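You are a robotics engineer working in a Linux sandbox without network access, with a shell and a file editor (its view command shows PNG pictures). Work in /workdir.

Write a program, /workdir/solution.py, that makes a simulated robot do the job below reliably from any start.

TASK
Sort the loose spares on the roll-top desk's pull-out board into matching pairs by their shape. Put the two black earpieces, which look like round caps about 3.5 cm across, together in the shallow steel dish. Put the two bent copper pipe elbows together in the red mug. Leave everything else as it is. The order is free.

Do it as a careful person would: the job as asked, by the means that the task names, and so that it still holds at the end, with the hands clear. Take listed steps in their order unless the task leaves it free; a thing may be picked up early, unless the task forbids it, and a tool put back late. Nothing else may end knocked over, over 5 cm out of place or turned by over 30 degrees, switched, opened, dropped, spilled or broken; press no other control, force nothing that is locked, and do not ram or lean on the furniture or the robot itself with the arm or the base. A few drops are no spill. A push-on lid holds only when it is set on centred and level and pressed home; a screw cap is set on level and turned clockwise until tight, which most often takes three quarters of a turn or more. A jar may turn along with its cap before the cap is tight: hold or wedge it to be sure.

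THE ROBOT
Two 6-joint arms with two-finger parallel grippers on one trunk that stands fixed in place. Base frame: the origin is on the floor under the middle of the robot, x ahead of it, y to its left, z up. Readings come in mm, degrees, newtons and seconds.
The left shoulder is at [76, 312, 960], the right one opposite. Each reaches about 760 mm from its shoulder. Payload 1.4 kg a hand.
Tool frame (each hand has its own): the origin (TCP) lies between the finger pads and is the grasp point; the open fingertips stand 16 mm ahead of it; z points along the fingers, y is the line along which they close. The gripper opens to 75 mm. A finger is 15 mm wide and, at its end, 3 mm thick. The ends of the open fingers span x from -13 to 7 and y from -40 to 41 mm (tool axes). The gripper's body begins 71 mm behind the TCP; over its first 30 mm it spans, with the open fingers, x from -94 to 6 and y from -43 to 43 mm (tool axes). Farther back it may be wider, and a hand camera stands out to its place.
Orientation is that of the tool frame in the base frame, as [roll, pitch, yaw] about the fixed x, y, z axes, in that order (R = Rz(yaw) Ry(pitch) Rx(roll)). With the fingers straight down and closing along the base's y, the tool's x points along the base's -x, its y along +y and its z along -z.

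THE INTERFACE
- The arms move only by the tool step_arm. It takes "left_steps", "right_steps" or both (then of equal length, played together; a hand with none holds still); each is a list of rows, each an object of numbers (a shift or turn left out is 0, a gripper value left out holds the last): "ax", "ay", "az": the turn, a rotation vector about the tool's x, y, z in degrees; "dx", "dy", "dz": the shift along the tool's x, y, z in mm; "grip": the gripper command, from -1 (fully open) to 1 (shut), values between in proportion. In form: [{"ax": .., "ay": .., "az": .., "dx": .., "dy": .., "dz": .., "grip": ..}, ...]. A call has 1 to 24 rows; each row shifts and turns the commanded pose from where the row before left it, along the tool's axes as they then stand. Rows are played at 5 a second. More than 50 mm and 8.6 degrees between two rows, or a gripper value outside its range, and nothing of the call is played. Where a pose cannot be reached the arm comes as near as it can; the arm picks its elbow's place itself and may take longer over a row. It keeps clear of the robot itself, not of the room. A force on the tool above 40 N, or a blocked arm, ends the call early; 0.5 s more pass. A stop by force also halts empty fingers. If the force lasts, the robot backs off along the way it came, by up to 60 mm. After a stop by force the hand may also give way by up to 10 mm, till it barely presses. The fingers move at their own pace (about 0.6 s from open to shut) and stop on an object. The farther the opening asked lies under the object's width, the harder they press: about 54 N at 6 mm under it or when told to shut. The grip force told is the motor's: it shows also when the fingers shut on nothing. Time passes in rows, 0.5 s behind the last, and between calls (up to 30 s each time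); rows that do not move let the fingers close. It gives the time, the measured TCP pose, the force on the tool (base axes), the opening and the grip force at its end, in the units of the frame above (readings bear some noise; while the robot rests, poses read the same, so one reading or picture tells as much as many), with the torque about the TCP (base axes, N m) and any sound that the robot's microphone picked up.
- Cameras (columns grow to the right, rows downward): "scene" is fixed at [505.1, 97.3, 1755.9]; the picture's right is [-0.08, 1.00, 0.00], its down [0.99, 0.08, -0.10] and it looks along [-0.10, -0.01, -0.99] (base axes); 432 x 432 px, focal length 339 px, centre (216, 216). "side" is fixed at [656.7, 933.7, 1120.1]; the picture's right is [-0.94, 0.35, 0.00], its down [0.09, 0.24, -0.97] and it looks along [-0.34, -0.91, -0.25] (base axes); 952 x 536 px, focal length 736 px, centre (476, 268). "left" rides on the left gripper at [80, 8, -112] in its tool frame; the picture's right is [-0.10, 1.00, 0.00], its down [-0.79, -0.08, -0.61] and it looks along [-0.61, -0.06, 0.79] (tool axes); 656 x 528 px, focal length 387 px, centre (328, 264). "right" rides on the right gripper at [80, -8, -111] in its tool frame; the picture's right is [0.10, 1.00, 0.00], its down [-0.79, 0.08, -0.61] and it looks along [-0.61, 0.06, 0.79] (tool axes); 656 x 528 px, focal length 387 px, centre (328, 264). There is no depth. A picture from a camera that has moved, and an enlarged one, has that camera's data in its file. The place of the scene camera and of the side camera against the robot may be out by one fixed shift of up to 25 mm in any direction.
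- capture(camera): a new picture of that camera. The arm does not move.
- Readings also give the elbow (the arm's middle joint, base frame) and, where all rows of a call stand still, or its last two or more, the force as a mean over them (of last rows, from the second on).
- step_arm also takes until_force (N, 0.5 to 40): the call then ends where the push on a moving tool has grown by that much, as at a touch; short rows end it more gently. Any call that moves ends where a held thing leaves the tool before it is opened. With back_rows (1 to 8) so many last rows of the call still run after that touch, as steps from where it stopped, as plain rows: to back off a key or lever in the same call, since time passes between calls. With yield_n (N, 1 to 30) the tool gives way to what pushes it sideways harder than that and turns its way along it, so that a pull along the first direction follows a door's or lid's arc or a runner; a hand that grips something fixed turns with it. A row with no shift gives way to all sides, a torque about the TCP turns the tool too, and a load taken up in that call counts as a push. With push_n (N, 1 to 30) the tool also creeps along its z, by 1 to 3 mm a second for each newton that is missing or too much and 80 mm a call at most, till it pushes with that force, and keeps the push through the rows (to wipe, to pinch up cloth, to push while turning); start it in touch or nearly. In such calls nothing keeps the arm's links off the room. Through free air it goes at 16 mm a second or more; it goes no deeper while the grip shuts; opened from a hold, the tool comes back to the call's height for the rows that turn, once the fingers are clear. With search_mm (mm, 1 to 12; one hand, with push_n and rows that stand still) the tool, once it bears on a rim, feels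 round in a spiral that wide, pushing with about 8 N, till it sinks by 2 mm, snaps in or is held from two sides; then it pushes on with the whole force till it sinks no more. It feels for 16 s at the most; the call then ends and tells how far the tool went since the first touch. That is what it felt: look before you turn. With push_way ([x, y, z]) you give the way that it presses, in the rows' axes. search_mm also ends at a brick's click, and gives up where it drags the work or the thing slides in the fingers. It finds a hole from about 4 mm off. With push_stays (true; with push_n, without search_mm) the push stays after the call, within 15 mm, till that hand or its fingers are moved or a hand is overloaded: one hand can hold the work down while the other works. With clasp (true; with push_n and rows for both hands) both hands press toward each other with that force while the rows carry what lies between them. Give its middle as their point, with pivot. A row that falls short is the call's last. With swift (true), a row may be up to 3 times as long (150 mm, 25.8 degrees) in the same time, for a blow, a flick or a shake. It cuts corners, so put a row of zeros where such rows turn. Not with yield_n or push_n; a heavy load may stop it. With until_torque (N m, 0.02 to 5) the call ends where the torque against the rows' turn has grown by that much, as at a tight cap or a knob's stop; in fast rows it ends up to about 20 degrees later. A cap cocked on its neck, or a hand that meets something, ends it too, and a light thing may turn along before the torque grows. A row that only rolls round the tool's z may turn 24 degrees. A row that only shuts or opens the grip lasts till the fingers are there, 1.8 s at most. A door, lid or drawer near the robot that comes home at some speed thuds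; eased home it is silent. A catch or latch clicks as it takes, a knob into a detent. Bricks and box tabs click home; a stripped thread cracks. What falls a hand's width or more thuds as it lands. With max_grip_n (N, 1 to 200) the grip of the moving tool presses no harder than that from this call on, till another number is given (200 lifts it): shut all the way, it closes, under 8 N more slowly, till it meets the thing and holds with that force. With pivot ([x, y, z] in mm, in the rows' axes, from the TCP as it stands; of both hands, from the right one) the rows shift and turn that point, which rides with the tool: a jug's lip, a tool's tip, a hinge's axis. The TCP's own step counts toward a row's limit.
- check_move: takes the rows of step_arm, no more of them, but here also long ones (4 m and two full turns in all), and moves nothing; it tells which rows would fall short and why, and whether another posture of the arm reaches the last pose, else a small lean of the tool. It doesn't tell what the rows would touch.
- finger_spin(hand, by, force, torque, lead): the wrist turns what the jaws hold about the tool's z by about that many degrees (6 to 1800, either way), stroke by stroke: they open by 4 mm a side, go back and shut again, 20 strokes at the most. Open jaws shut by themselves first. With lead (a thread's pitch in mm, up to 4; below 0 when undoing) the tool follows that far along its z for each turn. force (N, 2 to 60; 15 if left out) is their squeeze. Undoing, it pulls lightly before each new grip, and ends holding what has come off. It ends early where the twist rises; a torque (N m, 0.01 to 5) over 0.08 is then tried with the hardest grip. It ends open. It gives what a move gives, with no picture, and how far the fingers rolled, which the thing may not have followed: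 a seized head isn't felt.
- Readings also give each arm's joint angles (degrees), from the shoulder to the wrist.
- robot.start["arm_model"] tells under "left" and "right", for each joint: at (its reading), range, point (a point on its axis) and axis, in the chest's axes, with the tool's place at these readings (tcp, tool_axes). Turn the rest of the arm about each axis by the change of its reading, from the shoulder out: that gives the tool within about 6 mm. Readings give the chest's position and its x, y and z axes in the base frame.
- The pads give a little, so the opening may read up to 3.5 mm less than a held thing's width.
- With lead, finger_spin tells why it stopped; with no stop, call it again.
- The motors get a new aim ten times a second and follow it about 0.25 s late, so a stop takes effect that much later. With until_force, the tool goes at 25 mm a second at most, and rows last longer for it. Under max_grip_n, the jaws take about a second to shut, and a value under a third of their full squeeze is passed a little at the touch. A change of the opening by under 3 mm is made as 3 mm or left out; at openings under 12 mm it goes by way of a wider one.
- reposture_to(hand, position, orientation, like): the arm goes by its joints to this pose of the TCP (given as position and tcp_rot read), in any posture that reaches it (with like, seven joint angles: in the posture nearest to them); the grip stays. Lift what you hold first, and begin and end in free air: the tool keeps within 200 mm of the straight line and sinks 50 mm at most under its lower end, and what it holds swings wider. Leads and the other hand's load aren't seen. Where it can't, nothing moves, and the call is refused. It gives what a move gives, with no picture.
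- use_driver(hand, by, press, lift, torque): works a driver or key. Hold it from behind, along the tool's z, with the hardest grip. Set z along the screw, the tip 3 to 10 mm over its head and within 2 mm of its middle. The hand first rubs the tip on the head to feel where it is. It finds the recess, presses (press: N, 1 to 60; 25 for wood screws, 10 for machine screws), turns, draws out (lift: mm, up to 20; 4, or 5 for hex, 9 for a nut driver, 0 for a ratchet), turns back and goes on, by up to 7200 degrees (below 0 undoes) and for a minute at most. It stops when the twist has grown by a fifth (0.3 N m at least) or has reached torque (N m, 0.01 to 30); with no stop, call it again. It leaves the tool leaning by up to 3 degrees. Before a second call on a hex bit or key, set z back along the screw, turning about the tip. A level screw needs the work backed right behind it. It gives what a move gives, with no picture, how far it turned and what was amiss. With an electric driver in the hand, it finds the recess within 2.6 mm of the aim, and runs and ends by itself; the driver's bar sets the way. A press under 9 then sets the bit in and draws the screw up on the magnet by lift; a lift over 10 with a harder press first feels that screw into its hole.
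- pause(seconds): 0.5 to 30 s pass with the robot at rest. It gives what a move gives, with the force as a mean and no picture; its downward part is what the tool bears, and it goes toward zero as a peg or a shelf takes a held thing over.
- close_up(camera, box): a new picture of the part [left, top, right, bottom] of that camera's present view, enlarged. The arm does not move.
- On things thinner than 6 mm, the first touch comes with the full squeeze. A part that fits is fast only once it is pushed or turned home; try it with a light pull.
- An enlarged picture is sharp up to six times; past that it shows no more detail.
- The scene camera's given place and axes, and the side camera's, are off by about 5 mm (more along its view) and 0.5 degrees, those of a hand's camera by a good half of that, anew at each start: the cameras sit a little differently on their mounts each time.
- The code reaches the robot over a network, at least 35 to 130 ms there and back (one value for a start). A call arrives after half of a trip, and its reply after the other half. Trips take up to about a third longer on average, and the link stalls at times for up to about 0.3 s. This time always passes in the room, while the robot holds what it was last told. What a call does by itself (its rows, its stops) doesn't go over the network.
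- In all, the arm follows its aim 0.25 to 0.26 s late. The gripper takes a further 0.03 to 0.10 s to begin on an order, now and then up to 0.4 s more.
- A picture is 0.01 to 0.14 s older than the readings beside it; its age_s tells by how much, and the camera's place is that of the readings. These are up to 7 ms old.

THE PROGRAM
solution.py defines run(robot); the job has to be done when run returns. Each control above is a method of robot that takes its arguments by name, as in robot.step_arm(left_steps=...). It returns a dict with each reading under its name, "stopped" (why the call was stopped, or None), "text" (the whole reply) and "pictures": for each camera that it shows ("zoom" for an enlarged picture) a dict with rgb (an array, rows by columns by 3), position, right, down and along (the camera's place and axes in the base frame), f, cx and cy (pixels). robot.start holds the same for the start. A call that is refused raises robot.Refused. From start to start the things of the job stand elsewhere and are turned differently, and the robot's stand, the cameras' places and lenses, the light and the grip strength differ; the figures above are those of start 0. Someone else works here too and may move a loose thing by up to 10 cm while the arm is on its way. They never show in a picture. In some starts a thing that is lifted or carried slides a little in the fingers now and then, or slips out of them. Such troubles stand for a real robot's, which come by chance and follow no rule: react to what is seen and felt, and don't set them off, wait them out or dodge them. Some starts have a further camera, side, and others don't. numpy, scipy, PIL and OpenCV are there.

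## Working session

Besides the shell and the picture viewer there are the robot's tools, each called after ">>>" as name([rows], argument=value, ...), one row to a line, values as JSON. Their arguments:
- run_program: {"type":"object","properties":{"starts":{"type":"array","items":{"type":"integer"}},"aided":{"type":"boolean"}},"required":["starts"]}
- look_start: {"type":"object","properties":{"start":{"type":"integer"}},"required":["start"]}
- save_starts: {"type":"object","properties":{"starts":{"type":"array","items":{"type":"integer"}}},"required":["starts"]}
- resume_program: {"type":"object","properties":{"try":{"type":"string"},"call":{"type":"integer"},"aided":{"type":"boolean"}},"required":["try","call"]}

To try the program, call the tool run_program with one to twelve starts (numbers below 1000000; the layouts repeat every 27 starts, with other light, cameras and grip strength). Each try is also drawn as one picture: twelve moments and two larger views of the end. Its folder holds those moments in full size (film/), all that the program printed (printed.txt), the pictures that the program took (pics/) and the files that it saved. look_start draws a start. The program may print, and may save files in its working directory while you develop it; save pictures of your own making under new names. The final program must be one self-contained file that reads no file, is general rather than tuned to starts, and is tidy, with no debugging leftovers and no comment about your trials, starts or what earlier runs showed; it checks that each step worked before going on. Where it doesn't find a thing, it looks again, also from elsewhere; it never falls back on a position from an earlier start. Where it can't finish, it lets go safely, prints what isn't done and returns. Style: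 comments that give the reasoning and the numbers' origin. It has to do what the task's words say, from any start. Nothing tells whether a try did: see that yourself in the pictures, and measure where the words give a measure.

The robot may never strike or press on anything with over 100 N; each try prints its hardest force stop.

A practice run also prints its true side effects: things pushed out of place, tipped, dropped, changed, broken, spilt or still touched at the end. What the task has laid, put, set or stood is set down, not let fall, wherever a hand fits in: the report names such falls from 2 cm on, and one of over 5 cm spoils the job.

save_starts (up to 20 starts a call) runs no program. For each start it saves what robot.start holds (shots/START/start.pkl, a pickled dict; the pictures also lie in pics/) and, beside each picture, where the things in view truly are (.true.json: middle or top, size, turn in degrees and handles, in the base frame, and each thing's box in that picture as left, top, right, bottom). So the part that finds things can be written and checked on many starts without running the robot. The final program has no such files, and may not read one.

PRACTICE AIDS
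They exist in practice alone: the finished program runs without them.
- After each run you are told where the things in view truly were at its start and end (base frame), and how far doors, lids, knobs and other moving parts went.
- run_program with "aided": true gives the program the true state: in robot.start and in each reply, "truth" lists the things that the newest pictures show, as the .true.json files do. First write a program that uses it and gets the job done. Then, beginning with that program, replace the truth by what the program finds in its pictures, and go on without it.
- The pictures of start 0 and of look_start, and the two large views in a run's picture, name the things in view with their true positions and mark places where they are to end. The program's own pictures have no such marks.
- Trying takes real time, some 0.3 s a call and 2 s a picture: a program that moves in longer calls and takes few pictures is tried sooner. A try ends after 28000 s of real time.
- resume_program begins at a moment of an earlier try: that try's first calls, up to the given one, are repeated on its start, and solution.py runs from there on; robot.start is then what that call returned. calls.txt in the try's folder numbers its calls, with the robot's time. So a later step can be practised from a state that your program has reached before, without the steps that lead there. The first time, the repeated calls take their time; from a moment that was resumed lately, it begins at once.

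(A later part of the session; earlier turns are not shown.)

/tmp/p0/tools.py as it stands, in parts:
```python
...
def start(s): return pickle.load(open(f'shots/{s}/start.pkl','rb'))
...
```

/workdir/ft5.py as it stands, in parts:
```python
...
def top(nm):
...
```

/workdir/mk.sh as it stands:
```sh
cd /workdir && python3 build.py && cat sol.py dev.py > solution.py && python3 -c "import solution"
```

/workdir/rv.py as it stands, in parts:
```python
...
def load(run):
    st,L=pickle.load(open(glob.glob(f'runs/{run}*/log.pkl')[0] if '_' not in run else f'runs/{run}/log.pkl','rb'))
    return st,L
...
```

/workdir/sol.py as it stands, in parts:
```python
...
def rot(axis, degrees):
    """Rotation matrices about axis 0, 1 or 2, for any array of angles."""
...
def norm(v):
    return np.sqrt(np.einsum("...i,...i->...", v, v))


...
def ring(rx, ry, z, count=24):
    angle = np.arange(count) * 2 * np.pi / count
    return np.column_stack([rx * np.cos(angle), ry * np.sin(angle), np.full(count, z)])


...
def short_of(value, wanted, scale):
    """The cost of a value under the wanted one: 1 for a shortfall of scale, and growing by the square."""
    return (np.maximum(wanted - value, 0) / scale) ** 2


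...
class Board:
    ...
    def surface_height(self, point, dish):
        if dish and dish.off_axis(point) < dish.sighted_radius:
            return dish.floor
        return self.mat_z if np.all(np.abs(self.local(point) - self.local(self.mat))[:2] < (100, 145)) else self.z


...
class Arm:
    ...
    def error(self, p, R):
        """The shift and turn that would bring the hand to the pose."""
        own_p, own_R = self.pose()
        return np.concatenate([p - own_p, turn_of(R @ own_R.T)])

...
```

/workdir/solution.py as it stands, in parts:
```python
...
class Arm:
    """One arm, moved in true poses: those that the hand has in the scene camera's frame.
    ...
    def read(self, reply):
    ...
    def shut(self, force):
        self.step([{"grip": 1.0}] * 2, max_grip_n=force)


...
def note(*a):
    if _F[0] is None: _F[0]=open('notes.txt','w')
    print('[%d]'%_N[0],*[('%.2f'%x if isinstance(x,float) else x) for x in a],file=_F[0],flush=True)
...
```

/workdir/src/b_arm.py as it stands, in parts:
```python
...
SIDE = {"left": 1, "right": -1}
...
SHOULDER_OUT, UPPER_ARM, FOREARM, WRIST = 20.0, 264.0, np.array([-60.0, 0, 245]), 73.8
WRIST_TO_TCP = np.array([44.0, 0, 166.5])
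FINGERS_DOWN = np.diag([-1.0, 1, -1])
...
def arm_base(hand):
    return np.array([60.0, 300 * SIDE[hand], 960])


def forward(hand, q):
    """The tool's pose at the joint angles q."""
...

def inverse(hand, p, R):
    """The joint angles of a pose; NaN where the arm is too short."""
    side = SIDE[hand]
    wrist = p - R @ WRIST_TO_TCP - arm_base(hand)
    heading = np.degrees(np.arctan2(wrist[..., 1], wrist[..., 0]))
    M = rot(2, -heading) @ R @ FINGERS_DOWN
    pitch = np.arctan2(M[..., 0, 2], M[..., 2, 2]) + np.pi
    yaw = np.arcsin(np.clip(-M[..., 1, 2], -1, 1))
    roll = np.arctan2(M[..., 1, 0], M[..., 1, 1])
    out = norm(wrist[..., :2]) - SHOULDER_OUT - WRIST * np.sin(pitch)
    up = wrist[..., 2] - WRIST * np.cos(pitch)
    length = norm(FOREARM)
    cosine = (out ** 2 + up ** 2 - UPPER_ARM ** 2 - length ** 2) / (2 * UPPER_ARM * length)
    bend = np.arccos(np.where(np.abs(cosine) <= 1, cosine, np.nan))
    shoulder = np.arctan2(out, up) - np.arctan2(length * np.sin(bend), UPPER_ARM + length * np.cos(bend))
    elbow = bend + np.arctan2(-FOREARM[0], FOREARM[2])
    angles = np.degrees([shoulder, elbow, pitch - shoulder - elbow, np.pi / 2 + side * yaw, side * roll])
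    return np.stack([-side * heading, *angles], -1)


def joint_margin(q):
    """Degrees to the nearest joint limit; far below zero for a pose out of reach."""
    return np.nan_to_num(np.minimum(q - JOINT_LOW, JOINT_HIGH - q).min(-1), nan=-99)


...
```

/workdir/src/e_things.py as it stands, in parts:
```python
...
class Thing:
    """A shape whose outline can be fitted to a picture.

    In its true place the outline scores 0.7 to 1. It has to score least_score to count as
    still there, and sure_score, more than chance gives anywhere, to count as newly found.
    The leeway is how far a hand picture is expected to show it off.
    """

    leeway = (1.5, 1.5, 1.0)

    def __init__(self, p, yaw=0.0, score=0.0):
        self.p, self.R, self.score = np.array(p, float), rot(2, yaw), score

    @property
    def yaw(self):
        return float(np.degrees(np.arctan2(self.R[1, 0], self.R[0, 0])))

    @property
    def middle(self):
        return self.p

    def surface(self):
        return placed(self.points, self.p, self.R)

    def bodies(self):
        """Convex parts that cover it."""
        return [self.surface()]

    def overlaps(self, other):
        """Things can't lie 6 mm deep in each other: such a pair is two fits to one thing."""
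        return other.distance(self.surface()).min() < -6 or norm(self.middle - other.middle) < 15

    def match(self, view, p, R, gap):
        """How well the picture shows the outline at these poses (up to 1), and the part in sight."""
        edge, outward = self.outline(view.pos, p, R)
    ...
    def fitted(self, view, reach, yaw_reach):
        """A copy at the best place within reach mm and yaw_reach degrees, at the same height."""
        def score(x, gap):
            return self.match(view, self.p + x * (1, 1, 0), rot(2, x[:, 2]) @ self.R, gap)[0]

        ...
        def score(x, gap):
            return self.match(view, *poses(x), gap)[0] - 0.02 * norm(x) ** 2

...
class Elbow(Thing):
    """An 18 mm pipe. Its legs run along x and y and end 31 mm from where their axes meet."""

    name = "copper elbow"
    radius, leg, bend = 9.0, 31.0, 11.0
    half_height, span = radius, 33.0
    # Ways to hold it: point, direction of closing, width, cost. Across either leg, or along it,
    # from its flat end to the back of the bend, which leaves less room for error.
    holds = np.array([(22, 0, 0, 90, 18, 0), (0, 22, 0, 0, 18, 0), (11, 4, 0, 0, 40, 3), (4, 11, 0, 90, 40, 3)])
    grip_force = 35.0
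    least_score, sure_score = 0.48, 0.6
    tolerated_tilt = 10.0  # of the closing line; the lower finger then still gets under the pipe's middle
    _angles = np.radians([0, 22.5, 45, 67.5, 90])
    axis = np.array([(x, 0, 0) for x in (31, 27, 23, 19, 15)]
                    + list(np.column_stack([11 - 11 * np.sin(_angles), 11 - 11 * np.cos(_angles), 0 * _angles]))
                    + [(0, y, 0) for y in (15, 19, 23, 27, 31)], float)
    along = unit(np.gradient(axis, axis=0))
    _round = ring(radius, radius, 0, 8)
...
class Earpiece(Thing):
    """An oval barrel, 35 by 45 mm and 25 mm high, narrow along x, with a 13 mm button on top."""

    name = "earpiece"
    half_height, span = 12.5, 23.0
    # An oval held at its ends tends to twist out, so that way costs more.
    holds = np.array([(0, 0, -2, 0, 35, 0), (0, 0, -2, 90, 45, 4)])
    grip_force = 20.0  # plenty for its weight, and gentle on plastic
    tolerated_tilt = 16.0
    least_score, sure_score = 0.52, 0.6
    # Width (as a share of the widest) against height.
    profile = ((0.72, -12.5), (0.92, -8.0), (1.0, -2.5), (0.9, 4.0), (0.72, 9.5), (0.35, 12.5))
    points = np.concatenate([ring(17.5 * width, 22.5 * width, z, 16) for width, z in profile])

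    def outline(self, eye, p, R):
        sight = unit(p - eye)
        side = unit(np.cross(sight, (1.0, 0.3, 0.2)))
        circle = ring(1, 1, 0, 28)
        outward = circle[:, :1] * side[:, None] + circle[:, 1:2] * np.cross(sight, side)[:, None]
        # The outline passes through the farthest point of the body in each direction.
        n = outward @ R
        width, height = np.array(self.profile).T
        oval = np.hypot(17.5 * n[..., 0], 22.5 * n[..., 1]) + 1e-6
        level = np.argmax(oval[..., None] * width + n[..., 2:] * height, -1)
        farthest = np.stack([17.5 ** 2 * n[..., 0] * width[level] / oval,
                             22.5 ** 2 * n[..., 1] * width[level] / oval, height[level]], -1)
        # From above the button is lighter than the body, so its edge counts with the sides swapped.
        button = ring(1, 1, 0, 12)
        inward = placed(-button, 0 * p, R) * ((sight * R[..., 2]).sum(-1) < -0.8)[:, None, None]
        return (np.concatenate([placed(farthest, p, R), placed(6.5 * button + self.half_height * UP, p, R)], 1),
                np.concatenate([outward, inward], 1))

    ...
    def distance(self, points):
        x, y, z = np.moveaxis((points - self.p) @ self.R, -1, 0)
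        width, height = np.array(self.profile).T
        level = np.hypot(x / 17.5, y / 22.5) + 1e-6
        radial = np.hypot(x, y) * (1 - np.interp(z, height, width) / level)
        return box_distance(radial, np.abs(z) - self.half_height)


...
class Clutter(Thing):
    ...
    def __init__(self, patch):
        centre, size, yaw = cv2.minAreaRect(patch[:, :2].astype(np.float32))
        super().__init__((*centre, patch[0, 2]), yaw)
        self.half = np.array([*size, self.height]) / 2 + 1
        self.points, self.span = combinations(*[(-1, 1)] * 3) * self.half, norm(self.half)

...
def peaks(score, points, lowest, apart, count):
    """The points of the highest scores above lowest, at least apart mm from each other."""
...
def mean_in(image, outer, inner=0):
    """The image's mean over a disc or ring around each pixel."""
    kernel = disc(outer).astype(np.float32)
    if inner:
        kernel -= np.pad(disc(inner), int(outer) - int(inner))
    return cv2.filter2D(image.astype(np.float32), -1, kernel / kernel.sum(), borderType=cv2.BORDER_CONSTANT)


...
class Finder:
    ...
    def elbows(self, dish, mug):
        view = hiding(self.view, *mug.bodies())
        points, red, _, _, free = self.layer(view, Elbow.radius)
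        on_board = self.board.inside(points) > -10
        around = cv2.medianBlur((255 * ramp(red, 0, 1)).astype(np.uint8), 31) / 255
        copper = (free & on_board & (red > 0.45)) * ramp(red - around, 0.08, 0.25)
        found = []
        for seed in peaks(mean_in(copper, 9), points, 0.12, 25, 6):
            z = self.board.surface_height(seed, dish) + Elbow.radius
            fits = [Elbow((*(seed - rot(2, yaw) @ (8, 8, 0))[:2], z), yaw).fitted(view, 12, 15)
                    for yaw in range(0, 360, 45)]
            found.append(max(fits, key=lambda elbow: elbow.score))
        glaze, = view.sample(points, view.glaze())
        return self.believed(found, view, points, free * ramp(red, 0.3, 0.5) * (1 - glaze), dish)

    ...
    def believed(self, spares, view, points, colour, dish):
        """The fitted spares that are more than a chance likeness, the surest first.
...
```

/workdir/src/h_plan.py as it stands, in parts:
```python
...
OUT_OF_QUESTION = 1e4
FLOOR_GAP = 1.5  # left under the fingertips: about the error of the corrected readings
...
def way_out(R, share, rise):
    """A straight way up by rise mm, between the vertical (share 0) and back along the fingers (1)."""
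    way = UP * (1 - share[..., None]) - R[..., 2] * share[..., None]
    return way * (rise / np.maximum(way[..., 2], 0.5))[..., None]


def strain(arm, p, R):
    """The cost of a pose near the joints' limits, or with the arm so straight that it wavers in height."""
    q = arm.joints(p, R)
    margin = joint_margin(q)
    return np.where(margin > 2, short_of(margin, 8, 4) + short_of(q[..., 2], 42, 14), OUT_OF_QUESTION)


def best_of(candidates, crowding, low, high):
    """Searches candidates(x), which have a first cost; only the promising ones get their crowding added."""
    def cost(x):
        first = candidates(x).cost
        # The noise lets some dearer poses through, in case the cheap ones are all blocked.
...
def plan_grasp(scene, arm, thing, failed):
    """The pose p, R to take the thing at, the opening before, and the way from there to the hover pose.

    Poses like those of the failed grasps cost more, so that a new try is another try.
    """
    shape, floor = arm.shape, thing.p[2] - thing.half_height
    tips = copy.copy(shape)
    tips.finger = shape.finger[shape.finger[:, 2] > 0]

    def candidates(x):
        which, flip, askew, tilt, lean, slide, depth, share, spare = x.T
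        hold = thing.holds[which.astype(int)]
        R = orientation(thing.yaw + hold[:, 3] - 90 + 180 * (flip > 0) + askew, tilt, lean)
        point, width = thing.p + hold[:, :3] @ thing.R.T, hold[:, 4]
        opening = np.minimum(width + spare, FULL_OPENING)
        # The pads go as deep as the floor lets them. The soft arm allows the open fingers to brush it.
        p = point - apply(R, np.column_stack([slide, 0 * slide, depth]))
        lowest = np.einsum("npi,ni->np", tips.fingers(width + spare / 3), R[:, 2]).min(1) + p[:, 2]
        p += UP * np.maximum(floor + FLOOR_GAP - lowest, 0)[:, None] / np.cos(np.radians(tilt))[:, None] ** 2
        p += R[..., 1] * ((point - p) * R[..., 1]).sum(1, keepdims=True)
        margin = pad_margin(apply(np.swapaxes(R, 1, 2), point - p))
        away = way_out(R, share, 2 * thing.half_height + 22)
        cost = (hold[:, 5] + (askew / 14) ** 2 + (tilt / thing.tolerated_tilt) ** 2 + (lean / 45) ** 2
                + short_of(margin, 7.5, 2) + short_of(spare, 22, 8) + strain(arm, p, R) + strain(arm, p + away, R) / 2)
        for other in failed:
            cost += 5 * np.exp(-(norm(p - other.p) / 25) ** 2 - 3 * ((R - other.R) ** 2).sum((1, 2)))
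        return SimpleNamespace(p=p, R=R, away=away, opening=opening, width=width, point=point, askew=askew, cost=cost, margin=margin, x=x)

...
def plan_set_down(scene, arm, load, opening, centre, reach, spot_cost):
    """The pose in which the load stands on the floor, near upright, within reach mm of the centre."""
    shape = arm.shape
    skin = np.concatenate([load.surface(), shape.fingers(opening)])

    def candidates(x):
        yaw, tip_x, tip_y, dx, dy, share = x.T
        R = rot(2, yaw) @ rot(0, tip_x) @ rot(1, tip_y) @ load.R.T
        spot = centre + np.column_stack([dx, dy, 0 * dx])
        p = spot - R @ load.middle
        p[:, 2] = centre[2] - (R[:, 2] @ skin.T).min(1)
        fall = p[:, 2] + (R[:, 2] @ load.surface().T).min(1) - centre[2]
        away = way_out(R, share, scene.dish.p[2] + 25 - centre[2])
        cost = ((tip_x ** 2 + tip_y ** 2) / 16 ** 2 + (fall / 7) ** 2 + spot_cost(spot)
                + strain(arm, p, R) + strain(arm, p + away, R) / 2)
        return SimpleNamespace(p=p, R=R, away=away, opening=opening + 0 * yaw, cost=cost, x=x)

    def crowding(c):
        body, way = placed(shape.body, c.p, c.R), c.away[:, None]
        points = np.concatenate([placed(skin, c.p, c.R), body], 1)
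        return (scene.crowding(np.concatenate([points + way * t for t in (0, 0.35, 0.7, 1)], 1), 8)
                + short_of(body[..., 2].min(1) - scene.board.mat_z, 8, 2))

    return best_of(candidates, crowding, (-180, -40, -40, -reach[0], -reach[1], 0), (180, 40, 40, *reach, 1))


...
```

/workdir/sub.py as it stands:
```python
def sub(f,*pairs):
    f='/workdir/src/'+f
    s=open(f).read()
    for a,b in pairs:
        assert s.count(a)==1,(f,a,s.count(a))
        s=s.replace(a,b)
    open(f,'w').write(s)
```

```bash
cd /workdir && cat mkset.py ft5.py && python3 - <<'EOF'
from sub import sub
sub('b_arm.py',
('''def inverse(hand, p, R):
    """The joint angles of a pose; NaN where the arm is too short."""
    side = SIDE[hand]
    wrist = p - R @ WRIST_TO_TCP - arm_base(hand)
    heading = np.degrees(np.arctan2(wrist[..., 1], wrist[..., 0]))
    M = rot(2, -heading) @ R @ FINGERS_DOWN
    pitch = np.arctan2(M[..., 0, 2], M[..., 2, 2]) + np.pi
    yaw = np.arcsin(np.clip(-M[..., 1, 2], -1, 1))
    roll = np.arctan2(M[..., 1, 0], M[..., 1, 1])
    out = norm(wrist[..., :2]) - SHOULDER_OUT - WRIST * np.sin(pitch)
    up = wrist[..., 2] - WRIST * np.cos(pitch)
    length = norm(FOREARM)
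''','''def wrist_at(hand, p, R):
    """The arm's heading, the wrist's three angles, and its place out and up from the shoulder."""
    wrist = p - R @ WRIST_TO_TCP - arm_base(hand)
    heading = np.degrees(np.arctan2(wrist[..., 1], wrist[..., 0]))
    M = rot(2, -heading) @ R @ FINGERS_DOWN
    pitch = np.arctan2(M[..., 0, 2], M[..., 2, 2]) + np.pi
    yaw = np.arcsin(np.clip(-M[..., 1, 2], -1, 1))
    roll = np.arctan2(M[..., 1, 0], M[..., 1, 1])
    out = norm(wrist[..., :2]) - SHOULDER_OUT - WRIST * np.sin(pitch)
    return heading, pitch, yaw, roll, out, wrist[..., 2] - WRIST * np.cos(pitch)


def inverse(hand, p, R):
    """The joint angles of a pose; NaN where the arm is too short."""
    heading, pitch, yaw, roll, out, up = wrist_at(hand, p, R)
    side, length = SIDE[hand], norm(FOREARM)
'''))
sub('h_plan.py',
('''    margin = joint_margin(q)
    return np.where(margin > 2, short_of(margin, 8, 4) + short_of(q[..., 2], 42, 14), OUT_OF_QUESTION)
''','''    margin = joint_margin(q)
    # The hand lies near its reading but is turned by degrees, which puts the wrist up to 25 mm
    # farther out: the arm can be at the end of its reach before the readings tell so.
    *_, out, up = wrist_at(arm.hand, forward(arm.hand, q)[0], R)
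    slack = UPPER_ARM + norm(FOREARM) - np.hypot(out, up)
    cost = short_of(margin, 8, 4) + short_of(q[..., 2], 42, 14) + short_of(slack, 4, 5)
    return np.where(margin > 2, cost, OUT_OF_QUESTION)
'''),
('''    shape, floor = arm.shape, thing.p[2] - thing.half_height
''','''    shape, heights = arm.shape, thing.surface()[:, 2]
'''),
("np.maximum(floor + FLOOR_GAP - lowest, 0)","np.maximum(heights.min() + FLOOR_GAP - lowest, 0)"),
("away = way_out(R, share, 2 * thing.half_height + 22)","away = way_out(R, share, np.ptp(heights) + 22)"),
('''    """The pose in which the load stands on the floor, near upright, within reach mm of the centre."""''','''    """The pose in which the load rests on the floor much as it did, within reach mm of the centre."""'''),
("R = rot(2, yaw) @ rot(0, tip_x) @ rot(1, tip_y) @ load.R.T","R = rot(2, yaw) @ rot(1, tip_y) @ rot(0, load.roll + tip_x) @ load.R.T"))
sub('e_things.py',
('''    The leeway is how far a hand picture is expected to show it off.
''','''    The leeway is how far a hand picture is expected to show it off. A spare that has
    fallen may rest rolled about its x axis by one of the angles in rolls.
'''),
('''    def __init__(self, p, yaw=0.0, score=0.0):
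        self.p, self.R, self.score = np.array(p, float), rot(2, yaw), score
''','''    def __init__(self, p, yaw=0.0, roll=0.0):
        self.p, self.R, self.roll, self.score = np.array(p, float), rot(2, yaw) @ rot(0, roll), roll, 0.0
'''),
('''    half_height, span = radius, 33.0
    # Ways to hold it: point, direction of closing, width, cost. Across either leg, or along it,
    # from its flat end to the back of the bend, which leaves less room for error.
    holds = np.array([(22, 0, 0, 90, 18, 0), (0, 22, 0, 0, 18, 0), (11, 4, 0, 0, 40, 3), (4, 11, 0, 90, 40, 3)])
''','''    span = 33.0
    rolls = (90, 45, 135)  # one leg stands up, or leans on something
'''),
('''    @property
    def middle(self):
        return self.p + self.R @ (8, 8, 0)
''','''    @property
    def middle(self):
        return self.p + self.R @ (8, 8, 0)

    @property
    def holds(self):
        """Ways to hold it: point, direction of closing, width, cost.

        Across either leg, or along a lying one from its flat end to the back of the bend,
        which leaves less room for error.
        """
        holds = [(22, 0, 0, 90, 18, 0), (0, 22, 0, 0, 18, 0), (11, 4, 0, 0, 40, 3), (4, 11, 0, 90, 40, 3)]
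        return np.array(holds[:3] if self.roll else holds)
'''),
('''    """An oval barrel, 35 by 45 mm and 25 mm high, narrow along x, with a 13 mm button on top."""''','''    """An oval barrel, 45 by 35 mm and 25 mm high, long along x, with a 13 mm button on top."""'''),
('''    half_height, span = 12.5, 23.0
    # An oval held at its ends tends to twist out, so that way costs more.
    holds = np.array([(0, 0, -2, 0, 35, 0), (0, 0, -2, 90, 45, 4)])
''','''    half_height, span = 12.5, 23.0
    rolls = (180, 90, -90)
'''),
('''    points = np.concatenate([ring(17.5 * width, 22.5 * width, z, 16) for width, z in profile])
''','''    points = np.concatenate([ring(22.5 * width, 17.5 * width, z, 16) for width, z in profile])

    @property
    def holds(self):
        """As for the elbow. An oval held at its ends tends to twist out, so that way costs more."""
        across = np.ptp(self.points @ rot(0, self.roll)[1])
        return np.array([(0, 0, -2, 90, across, 0), (0, 0, -2, 0, 45, 4)])
'''),
("np.hypot(17.5 * n[..., 0], 22.5 * n[..., 1])","np.hypot(22.5 * n[..., 0], 17.5 * n[..., 1])"),
('''np.stack([17.5 ** 2 * n[..., 0] * width[level] / oval,
                             22.5 ** 2 * n''','''np.stack([22.5 ** 2 * n[..., 0] * width[level] / oval,
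                             17.5 ** 2 * n'''),
("np.hypot(x / 17.5, y / 22.5)","np.hypot(x / 22.5, y / 17.5)"),
('''        found = []
        for seed in peaks(mean_in(copper, 9), points, 0.12, 25, 6):
            z = self.board.surface_height(seed, dish) + Elbow.radius
            fits = [Elbow((*(seed - rot(2, yaw) @ (8, 8, 0))[:2], z), yaw).fitted(view, 12, 15)
                    for yaw in range(0, 360, 45)]
            found.append(max(fits, key=lambda elbow: elbow.score))
''','''        found = [self.best_fit(Elbow, view, seed, dish, range(0, 360, 45))
                 for seed in peaks(mean_in(copper, 9), points, 0.12, 25, 6)]
'''),
('''        found = []
        for seed in peaks(mean_in(black, 8), points, 0.4, 22, 6):
            z = self.board.surface_height(seed, dish) + Earpiece.half_height
            found.append(Earpiece((*seed[:2], z)).fitted(view, 15, 90))
        return self.believed(found, view, points, black, dish)
''','''        found = [self.best_fit(Earpiece, view, seed, dish, range(0, 180, 45))
                 for seed in peaks(mean_in(black, 8), points, 0.4, 22, 6)]
        return self.believed(found, view, points, black, dish)

    def best_fit(self, kind, view, seed, dish, yaws):
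        """The spare that fits best near the seed: lying flat, or else rolled, which needs a better score."""
        fits = []
        for roll in (0, *kind.rolls):
            for yaw in yaws:
                spare = kind(np.zeros(3), yaw, roll)
                spare.p = np.append((seed - spare.middle)[:2], self.board.surface_height(seed, dish) - spare.surface()[:, 2].min())
                fits.append(spare.fitted(view, 15, 15))
                fits[-1].score -= 0.1 * bool(roll)
            best = max(fits, key=lambda spare: spare.score)
            if best.score > 0.8:
                break
        return best
'''))
EOF
sh mk.sh; grep -n "score=\|, score)" src/*.py; ls /tmp/set_*
```

```text
from tops import *
out=[]
for run in sorted(glob.glob('runs/%s_*'%sys.argv[1])):
    run=run[5:]
    for n,top,b,T,tr in surveys(run):
        if n>260: continue
        out.append(dict(run=run,n=n,pic=dict(rgb=np.clip(top.rgb,0,255).astype(np.float16),position=top.pos,right=top.R[:,0],down=top.R[:,1],along=top.R[:,2],f=top.f,cx=top.centre[0]+.5,cy=top.centre[1]+.5),free=top.free.astype(bool),board=dict(vars(b)),truth=tr))
pickle.dump(out,open('/tmp/set_%s.pkl'%sys.argv[1],'wb'));print(len(out));print(out[0]['truth'][:2])
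"""recall per top picture"""
from ft import *
from ft3 import snap
from multiprocessing import Pool
sol.Elbow.sure_score=sol.Earpiece.sure_score=0.15
def top(nm):
  R=[];off={}
  for d,v,b in items(nm):
    F=Finder(b,v,b.mat_red,b.mat_grey);di=F.dish();g=F.mug();tr=d['truth']
    if not g: continue
    o=off.setdefault(d['run'],di.p-[x for x in tr if 'dish' in x['name']][0]['centre'])
    C=F.elbows(di,g)+F.earpieces(di,g);used=[]
    cen=lambda t:(t.p+t.R@[10.5,10.5,0] if isinstance(t,Elbow) else t.p)-o
    for x in tr:
        if x['name'] in('copper elbow','earpiece') and g.off_axis(np.array(x['centre'])+o)>45:
            c=[t for t in C if t.name==x['name'] and norm((cen(t)-x['centre'])[:2])<7]
            t=c[0] if c else None
            R.append(('T',x['name']+'*'*int(di.off_axis(np.array(x['centre'])+o)<70),t.score if t else 0,d['run'][9:]+':%d'%d['n'],snap(v,t or Earpiece(np.array(x['centre'])+o))))
            if t: used.append(t)
    for t in C:
        if all(norm(t.middle-u.middle)>20 for u in used): R.append(('F',t.name+'*'*int(di.off_axis(t.p)<70),t.score,d['run'][9:]+':%d'%d['n'],snap(v,t)))
  return R
if __name__=='__main__':
    with Pool(2) as P: R=sum(P.map(top,sys.argv[1:],1),[])
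    ims=[]
    for nm in('copper elbow','earpiece','earpiece*'):
        T=sorted([r for r in R if r[:2]==('T',nm)],key=lambda r:r[2]);F=sorted([r for r in R if r[:2]==('F',nm)],key=lambda r:-r[2])
        print(nm,len(T),[('%.2f'%r[2],r[3]) for r in T[:10]],np.percentile([r[2] for r in T],[10,50]).round(2).tolist(),'\n   false',[('%.2f'%r[2],r[3]) for r in F[:5]])
        ims+=[r[4] for r in T[:5]+F[:5]]
    save('a',tile(ims,10))
/tmp/set_011.pkl
/tmp/set_012.pkl
/tmp/set_013.pkl
```

```bash
cd /workdir && python3 mkset.py 014 | head -1 && sed -i "s/d\['run'\]\[9:\]+':%d'%d\['n'\],snap(v,t))/d['run'][9:]+':%d r%d'%(d['n'],t.roll),snap(v,t))/; s/d\['run'\]\[9:\]+':%d'%d\['n'\],snap(v,t or/d['run'][9:]+':%d r%d'%(d['n'],t.roll if t else -1),snap(v,t or/" ft5.py && time timeout 570 python3 ft5.py 013 014
```

```text
63
copper elbow 81 [('0.68', '15:59 r0'), ('0.72', '19:25 r0'), ('0.72', '19:41 r0'), ('0.73', '18:41 r0'), ('0.73', '18:10 r0'), ('0.74', '19:53 r0'), ('0.74', '19:10 r0'), ('0.74', '19:10 r0'), ('0.74', '14:44 r0'), ('0.74', '15:44 r0')] [0.74, 0.81] 
   false [('0.56', '25:60 r90'), ('0.55', '15:10 r90'), ('0.54', '15:10 r90'), ('0.51', '42:10 r0'), ('0.48', '17:142 r0')]
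earpiece 176 [('0.75', '36:42 r0'), ('0.76', '36:10 r0'), ('0.77', '36:74 r0'), ('0.80', '11:102 r0'), ('0.80', '12:10 r0'), ('0.80', '12:74 r0'), ('0.81', '12:44 r0'), ('0.81', '11:41 r0'), ('0.81', '11:10 r0'), ('0.81', '12:103 r180')] [0.83, 0.87] 
   false [('0.56', '15:129 r0'), ('0.55', '23:129 r-90'), ('0.55', '21:74 r90'), ('0.53', '19:122 r90'), ('0.51', '34:42 r90')]
earpiece* 70 [('0.00', '19:148 r-1'), ('0.90', '52:106 r0'), ('0.90', '52:132 r0'), ('0.91', '15:129 r90'), ('0.92', '23:108 r180'), ('0.92', '36:132 r0'), ('0.92', '19:134 r180'), ('0.93', '23:140 r180'), ('0.93', '22:139 r180'), ('0.93', '42:106 r180')] [0.93, 0.98] 
   false [('0.94', '19:148 r-90'), ('0.75', '15:129 r90'), ('0.73', '14:80 r90'), ('0.71', '18:127 r90'), ('0.69', '18:41 r90')]
real	4m12.122s
user	7m56.078s
sys	0m1.614s
```

View /workdir/v/a.png

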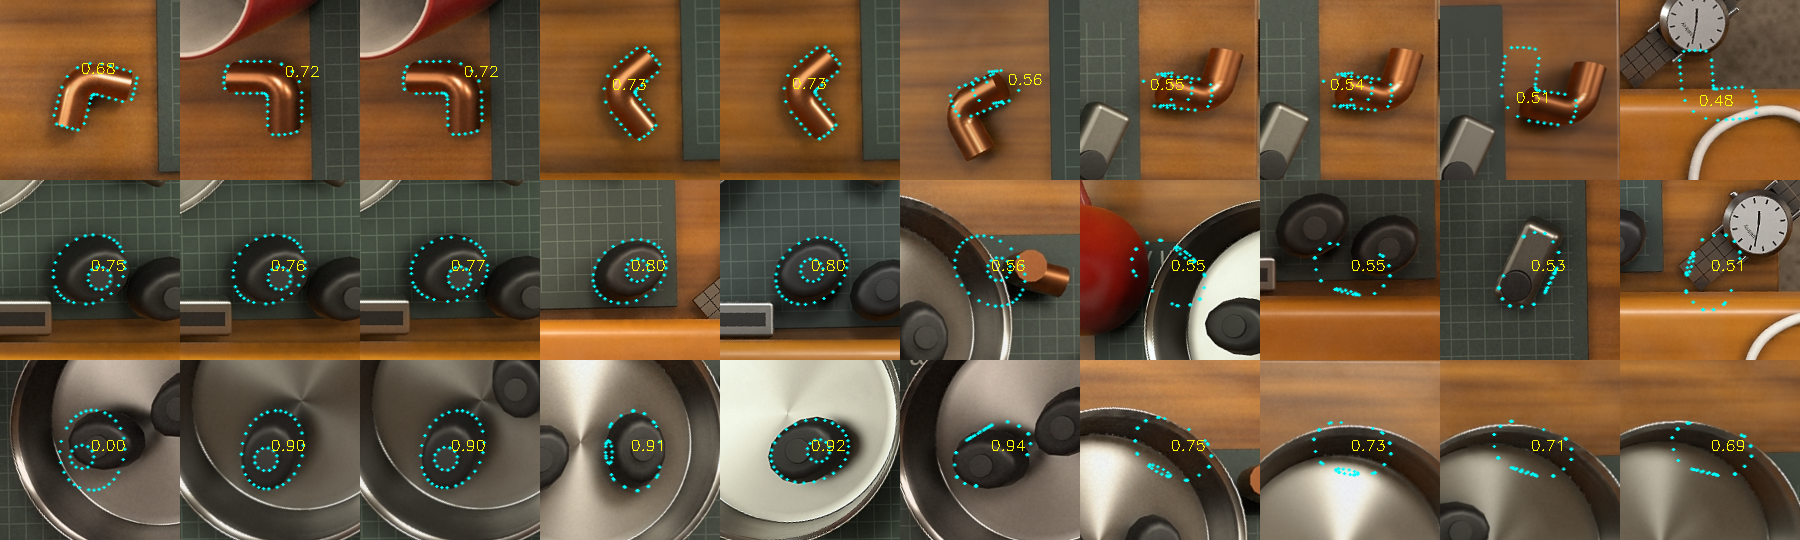

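```bash
cd /workdir && python3 - <<'EOF'
from sub import sub
sub('e_things.py',("    rolls = (180, 90, -90)\n","    rolls = (180,)\n"),
('''    half_height, span = 12.5, 23.0
''','''    half_height, span = 12.5, 23.0
    # An oval held at its ends tends to twist out, so that way costs more.
    holds = np.array([(0, 0, -2, 90, 35, 0), (0, 0, -2, 0, 45, 4)])
'''),
('''
    @property
    def holds(self):
        """As for the elbow. An oval held at its ends tends to twist out, so that way costs more."""
        across = np.ptp(self.points @ rot(0, self.roll)[1])
        return np.array([(0, 0, -2, 90, across, 0), (0, 0, -2, 0, 45, 4)])
''',''))
EOF
cat > slip.py <<'EOF'

# ---- development only: lets the load go in the middle of a carry, to practise the recovery
_rng=[None];_left={'copper elbow':2,'earpiece':2}
_step=Arm.step
def _step2(s,rows,**o):
    if _rng[0] is None: _rng[0]=np.random.default_rng(int(abs(s.robot.start['pictures']['scene']['position'][0])*1000)+SEED)
    import sys
    carrying=s.load and sys._getframe(3).f_code.co_name=='_fol2' and sys._getframe(4).f_code.co_name=='travel'
    if carrying and len(rows)>7 and _left[s.load.name] and _rng[0].random()<0.8:
        _left[s.load.name]-=1;k=int(_rng[0].integers(2,min(len(rows),24)-3))
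        rows=[dict(r) for r in rows[:k+3]];rows[k]['grip']=-1.0;rows[-1]['grip']=1.0;note('INJECT',k)
        r=s.robot.step_arm(**{s.hand+'_steps':rows});s.read(r);s.command,s.command_known=s.q,False
        return s.shut(20)
    _step(s,rows,**o)
Arm.step=_step2
EOF
sh mk.sh; (echo 'SEED=0'; cat slip.py) >> solution.py; python3 -c "import solution"; time timeout 570 python3 ft5.py 013 014
```

```text
copper elbow 81 [('0.68', '15:59 r0'), ('0.72', '19:25 r0'), ('0.72', '19:41 r0'), ('0.73', '18:41 r0'), ('0.73', '18:10 r0'), ('0.74', '19:53 r0'), ('0.74', '19:10 r0'), ('0.74', '19:10 r0'), ('0.74', '14:44 r0'), ('0.74', '15:44 r0')] [0.74, 0.81] 
   false [('0.56', '25:60 r90'), ('0.55', '15:10 r90'), ('0.54', '15:10 r90'), ('0.51', '42:10 r0'), ('0.48', '17:142 r0')]
earpiece 176 [('0.75', '36:42 r0'), ('0.76', '36:10 r0'), ('0.77', '36:74 r0'), ('0.80', '11:102 r0'), ('0.80', '12:10 r0'), ('0.80', '12:74 r0'), ('0.81', '12:44 r0'), ('0.81', '11:41 r0'), ('0.81', '11:10 r0'), ('0.81', '12:103 r180')] [0.82, 0.87] 
   false [('0.56', '15:129 r0'), ('0.49', '23:129 r0'), ('0.48', '23:140 r0'), ('0.47', '15:71 r0'), ('0.47', '23:43 r0')]
earpiece* 70 [('0.86', '50:137 r180'), ('0.88', '16:136 r180'), ('0.89', '15:129 r180'), ('0.90', '52:106 r0'), ('0.90', '52:132 r0'), ('0.90', '13:147 r0'), ('0.91', '17:142 r180'), ('0.91', '16:158 r180'), ('0.92', '23:108 r180'), ('0.92', '21:129 r180')] [0.91, 0.97] 
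   false [('0.55', '36:132 r0'), ('0.53', '52:132 r180'), ('0.52', '18:127 r180'), ('0.51', '18:73 r180'), ('0.51', '52:106 r180')]
real	3m54.306s
user	7m15.766s
sys	0m1.730s
```

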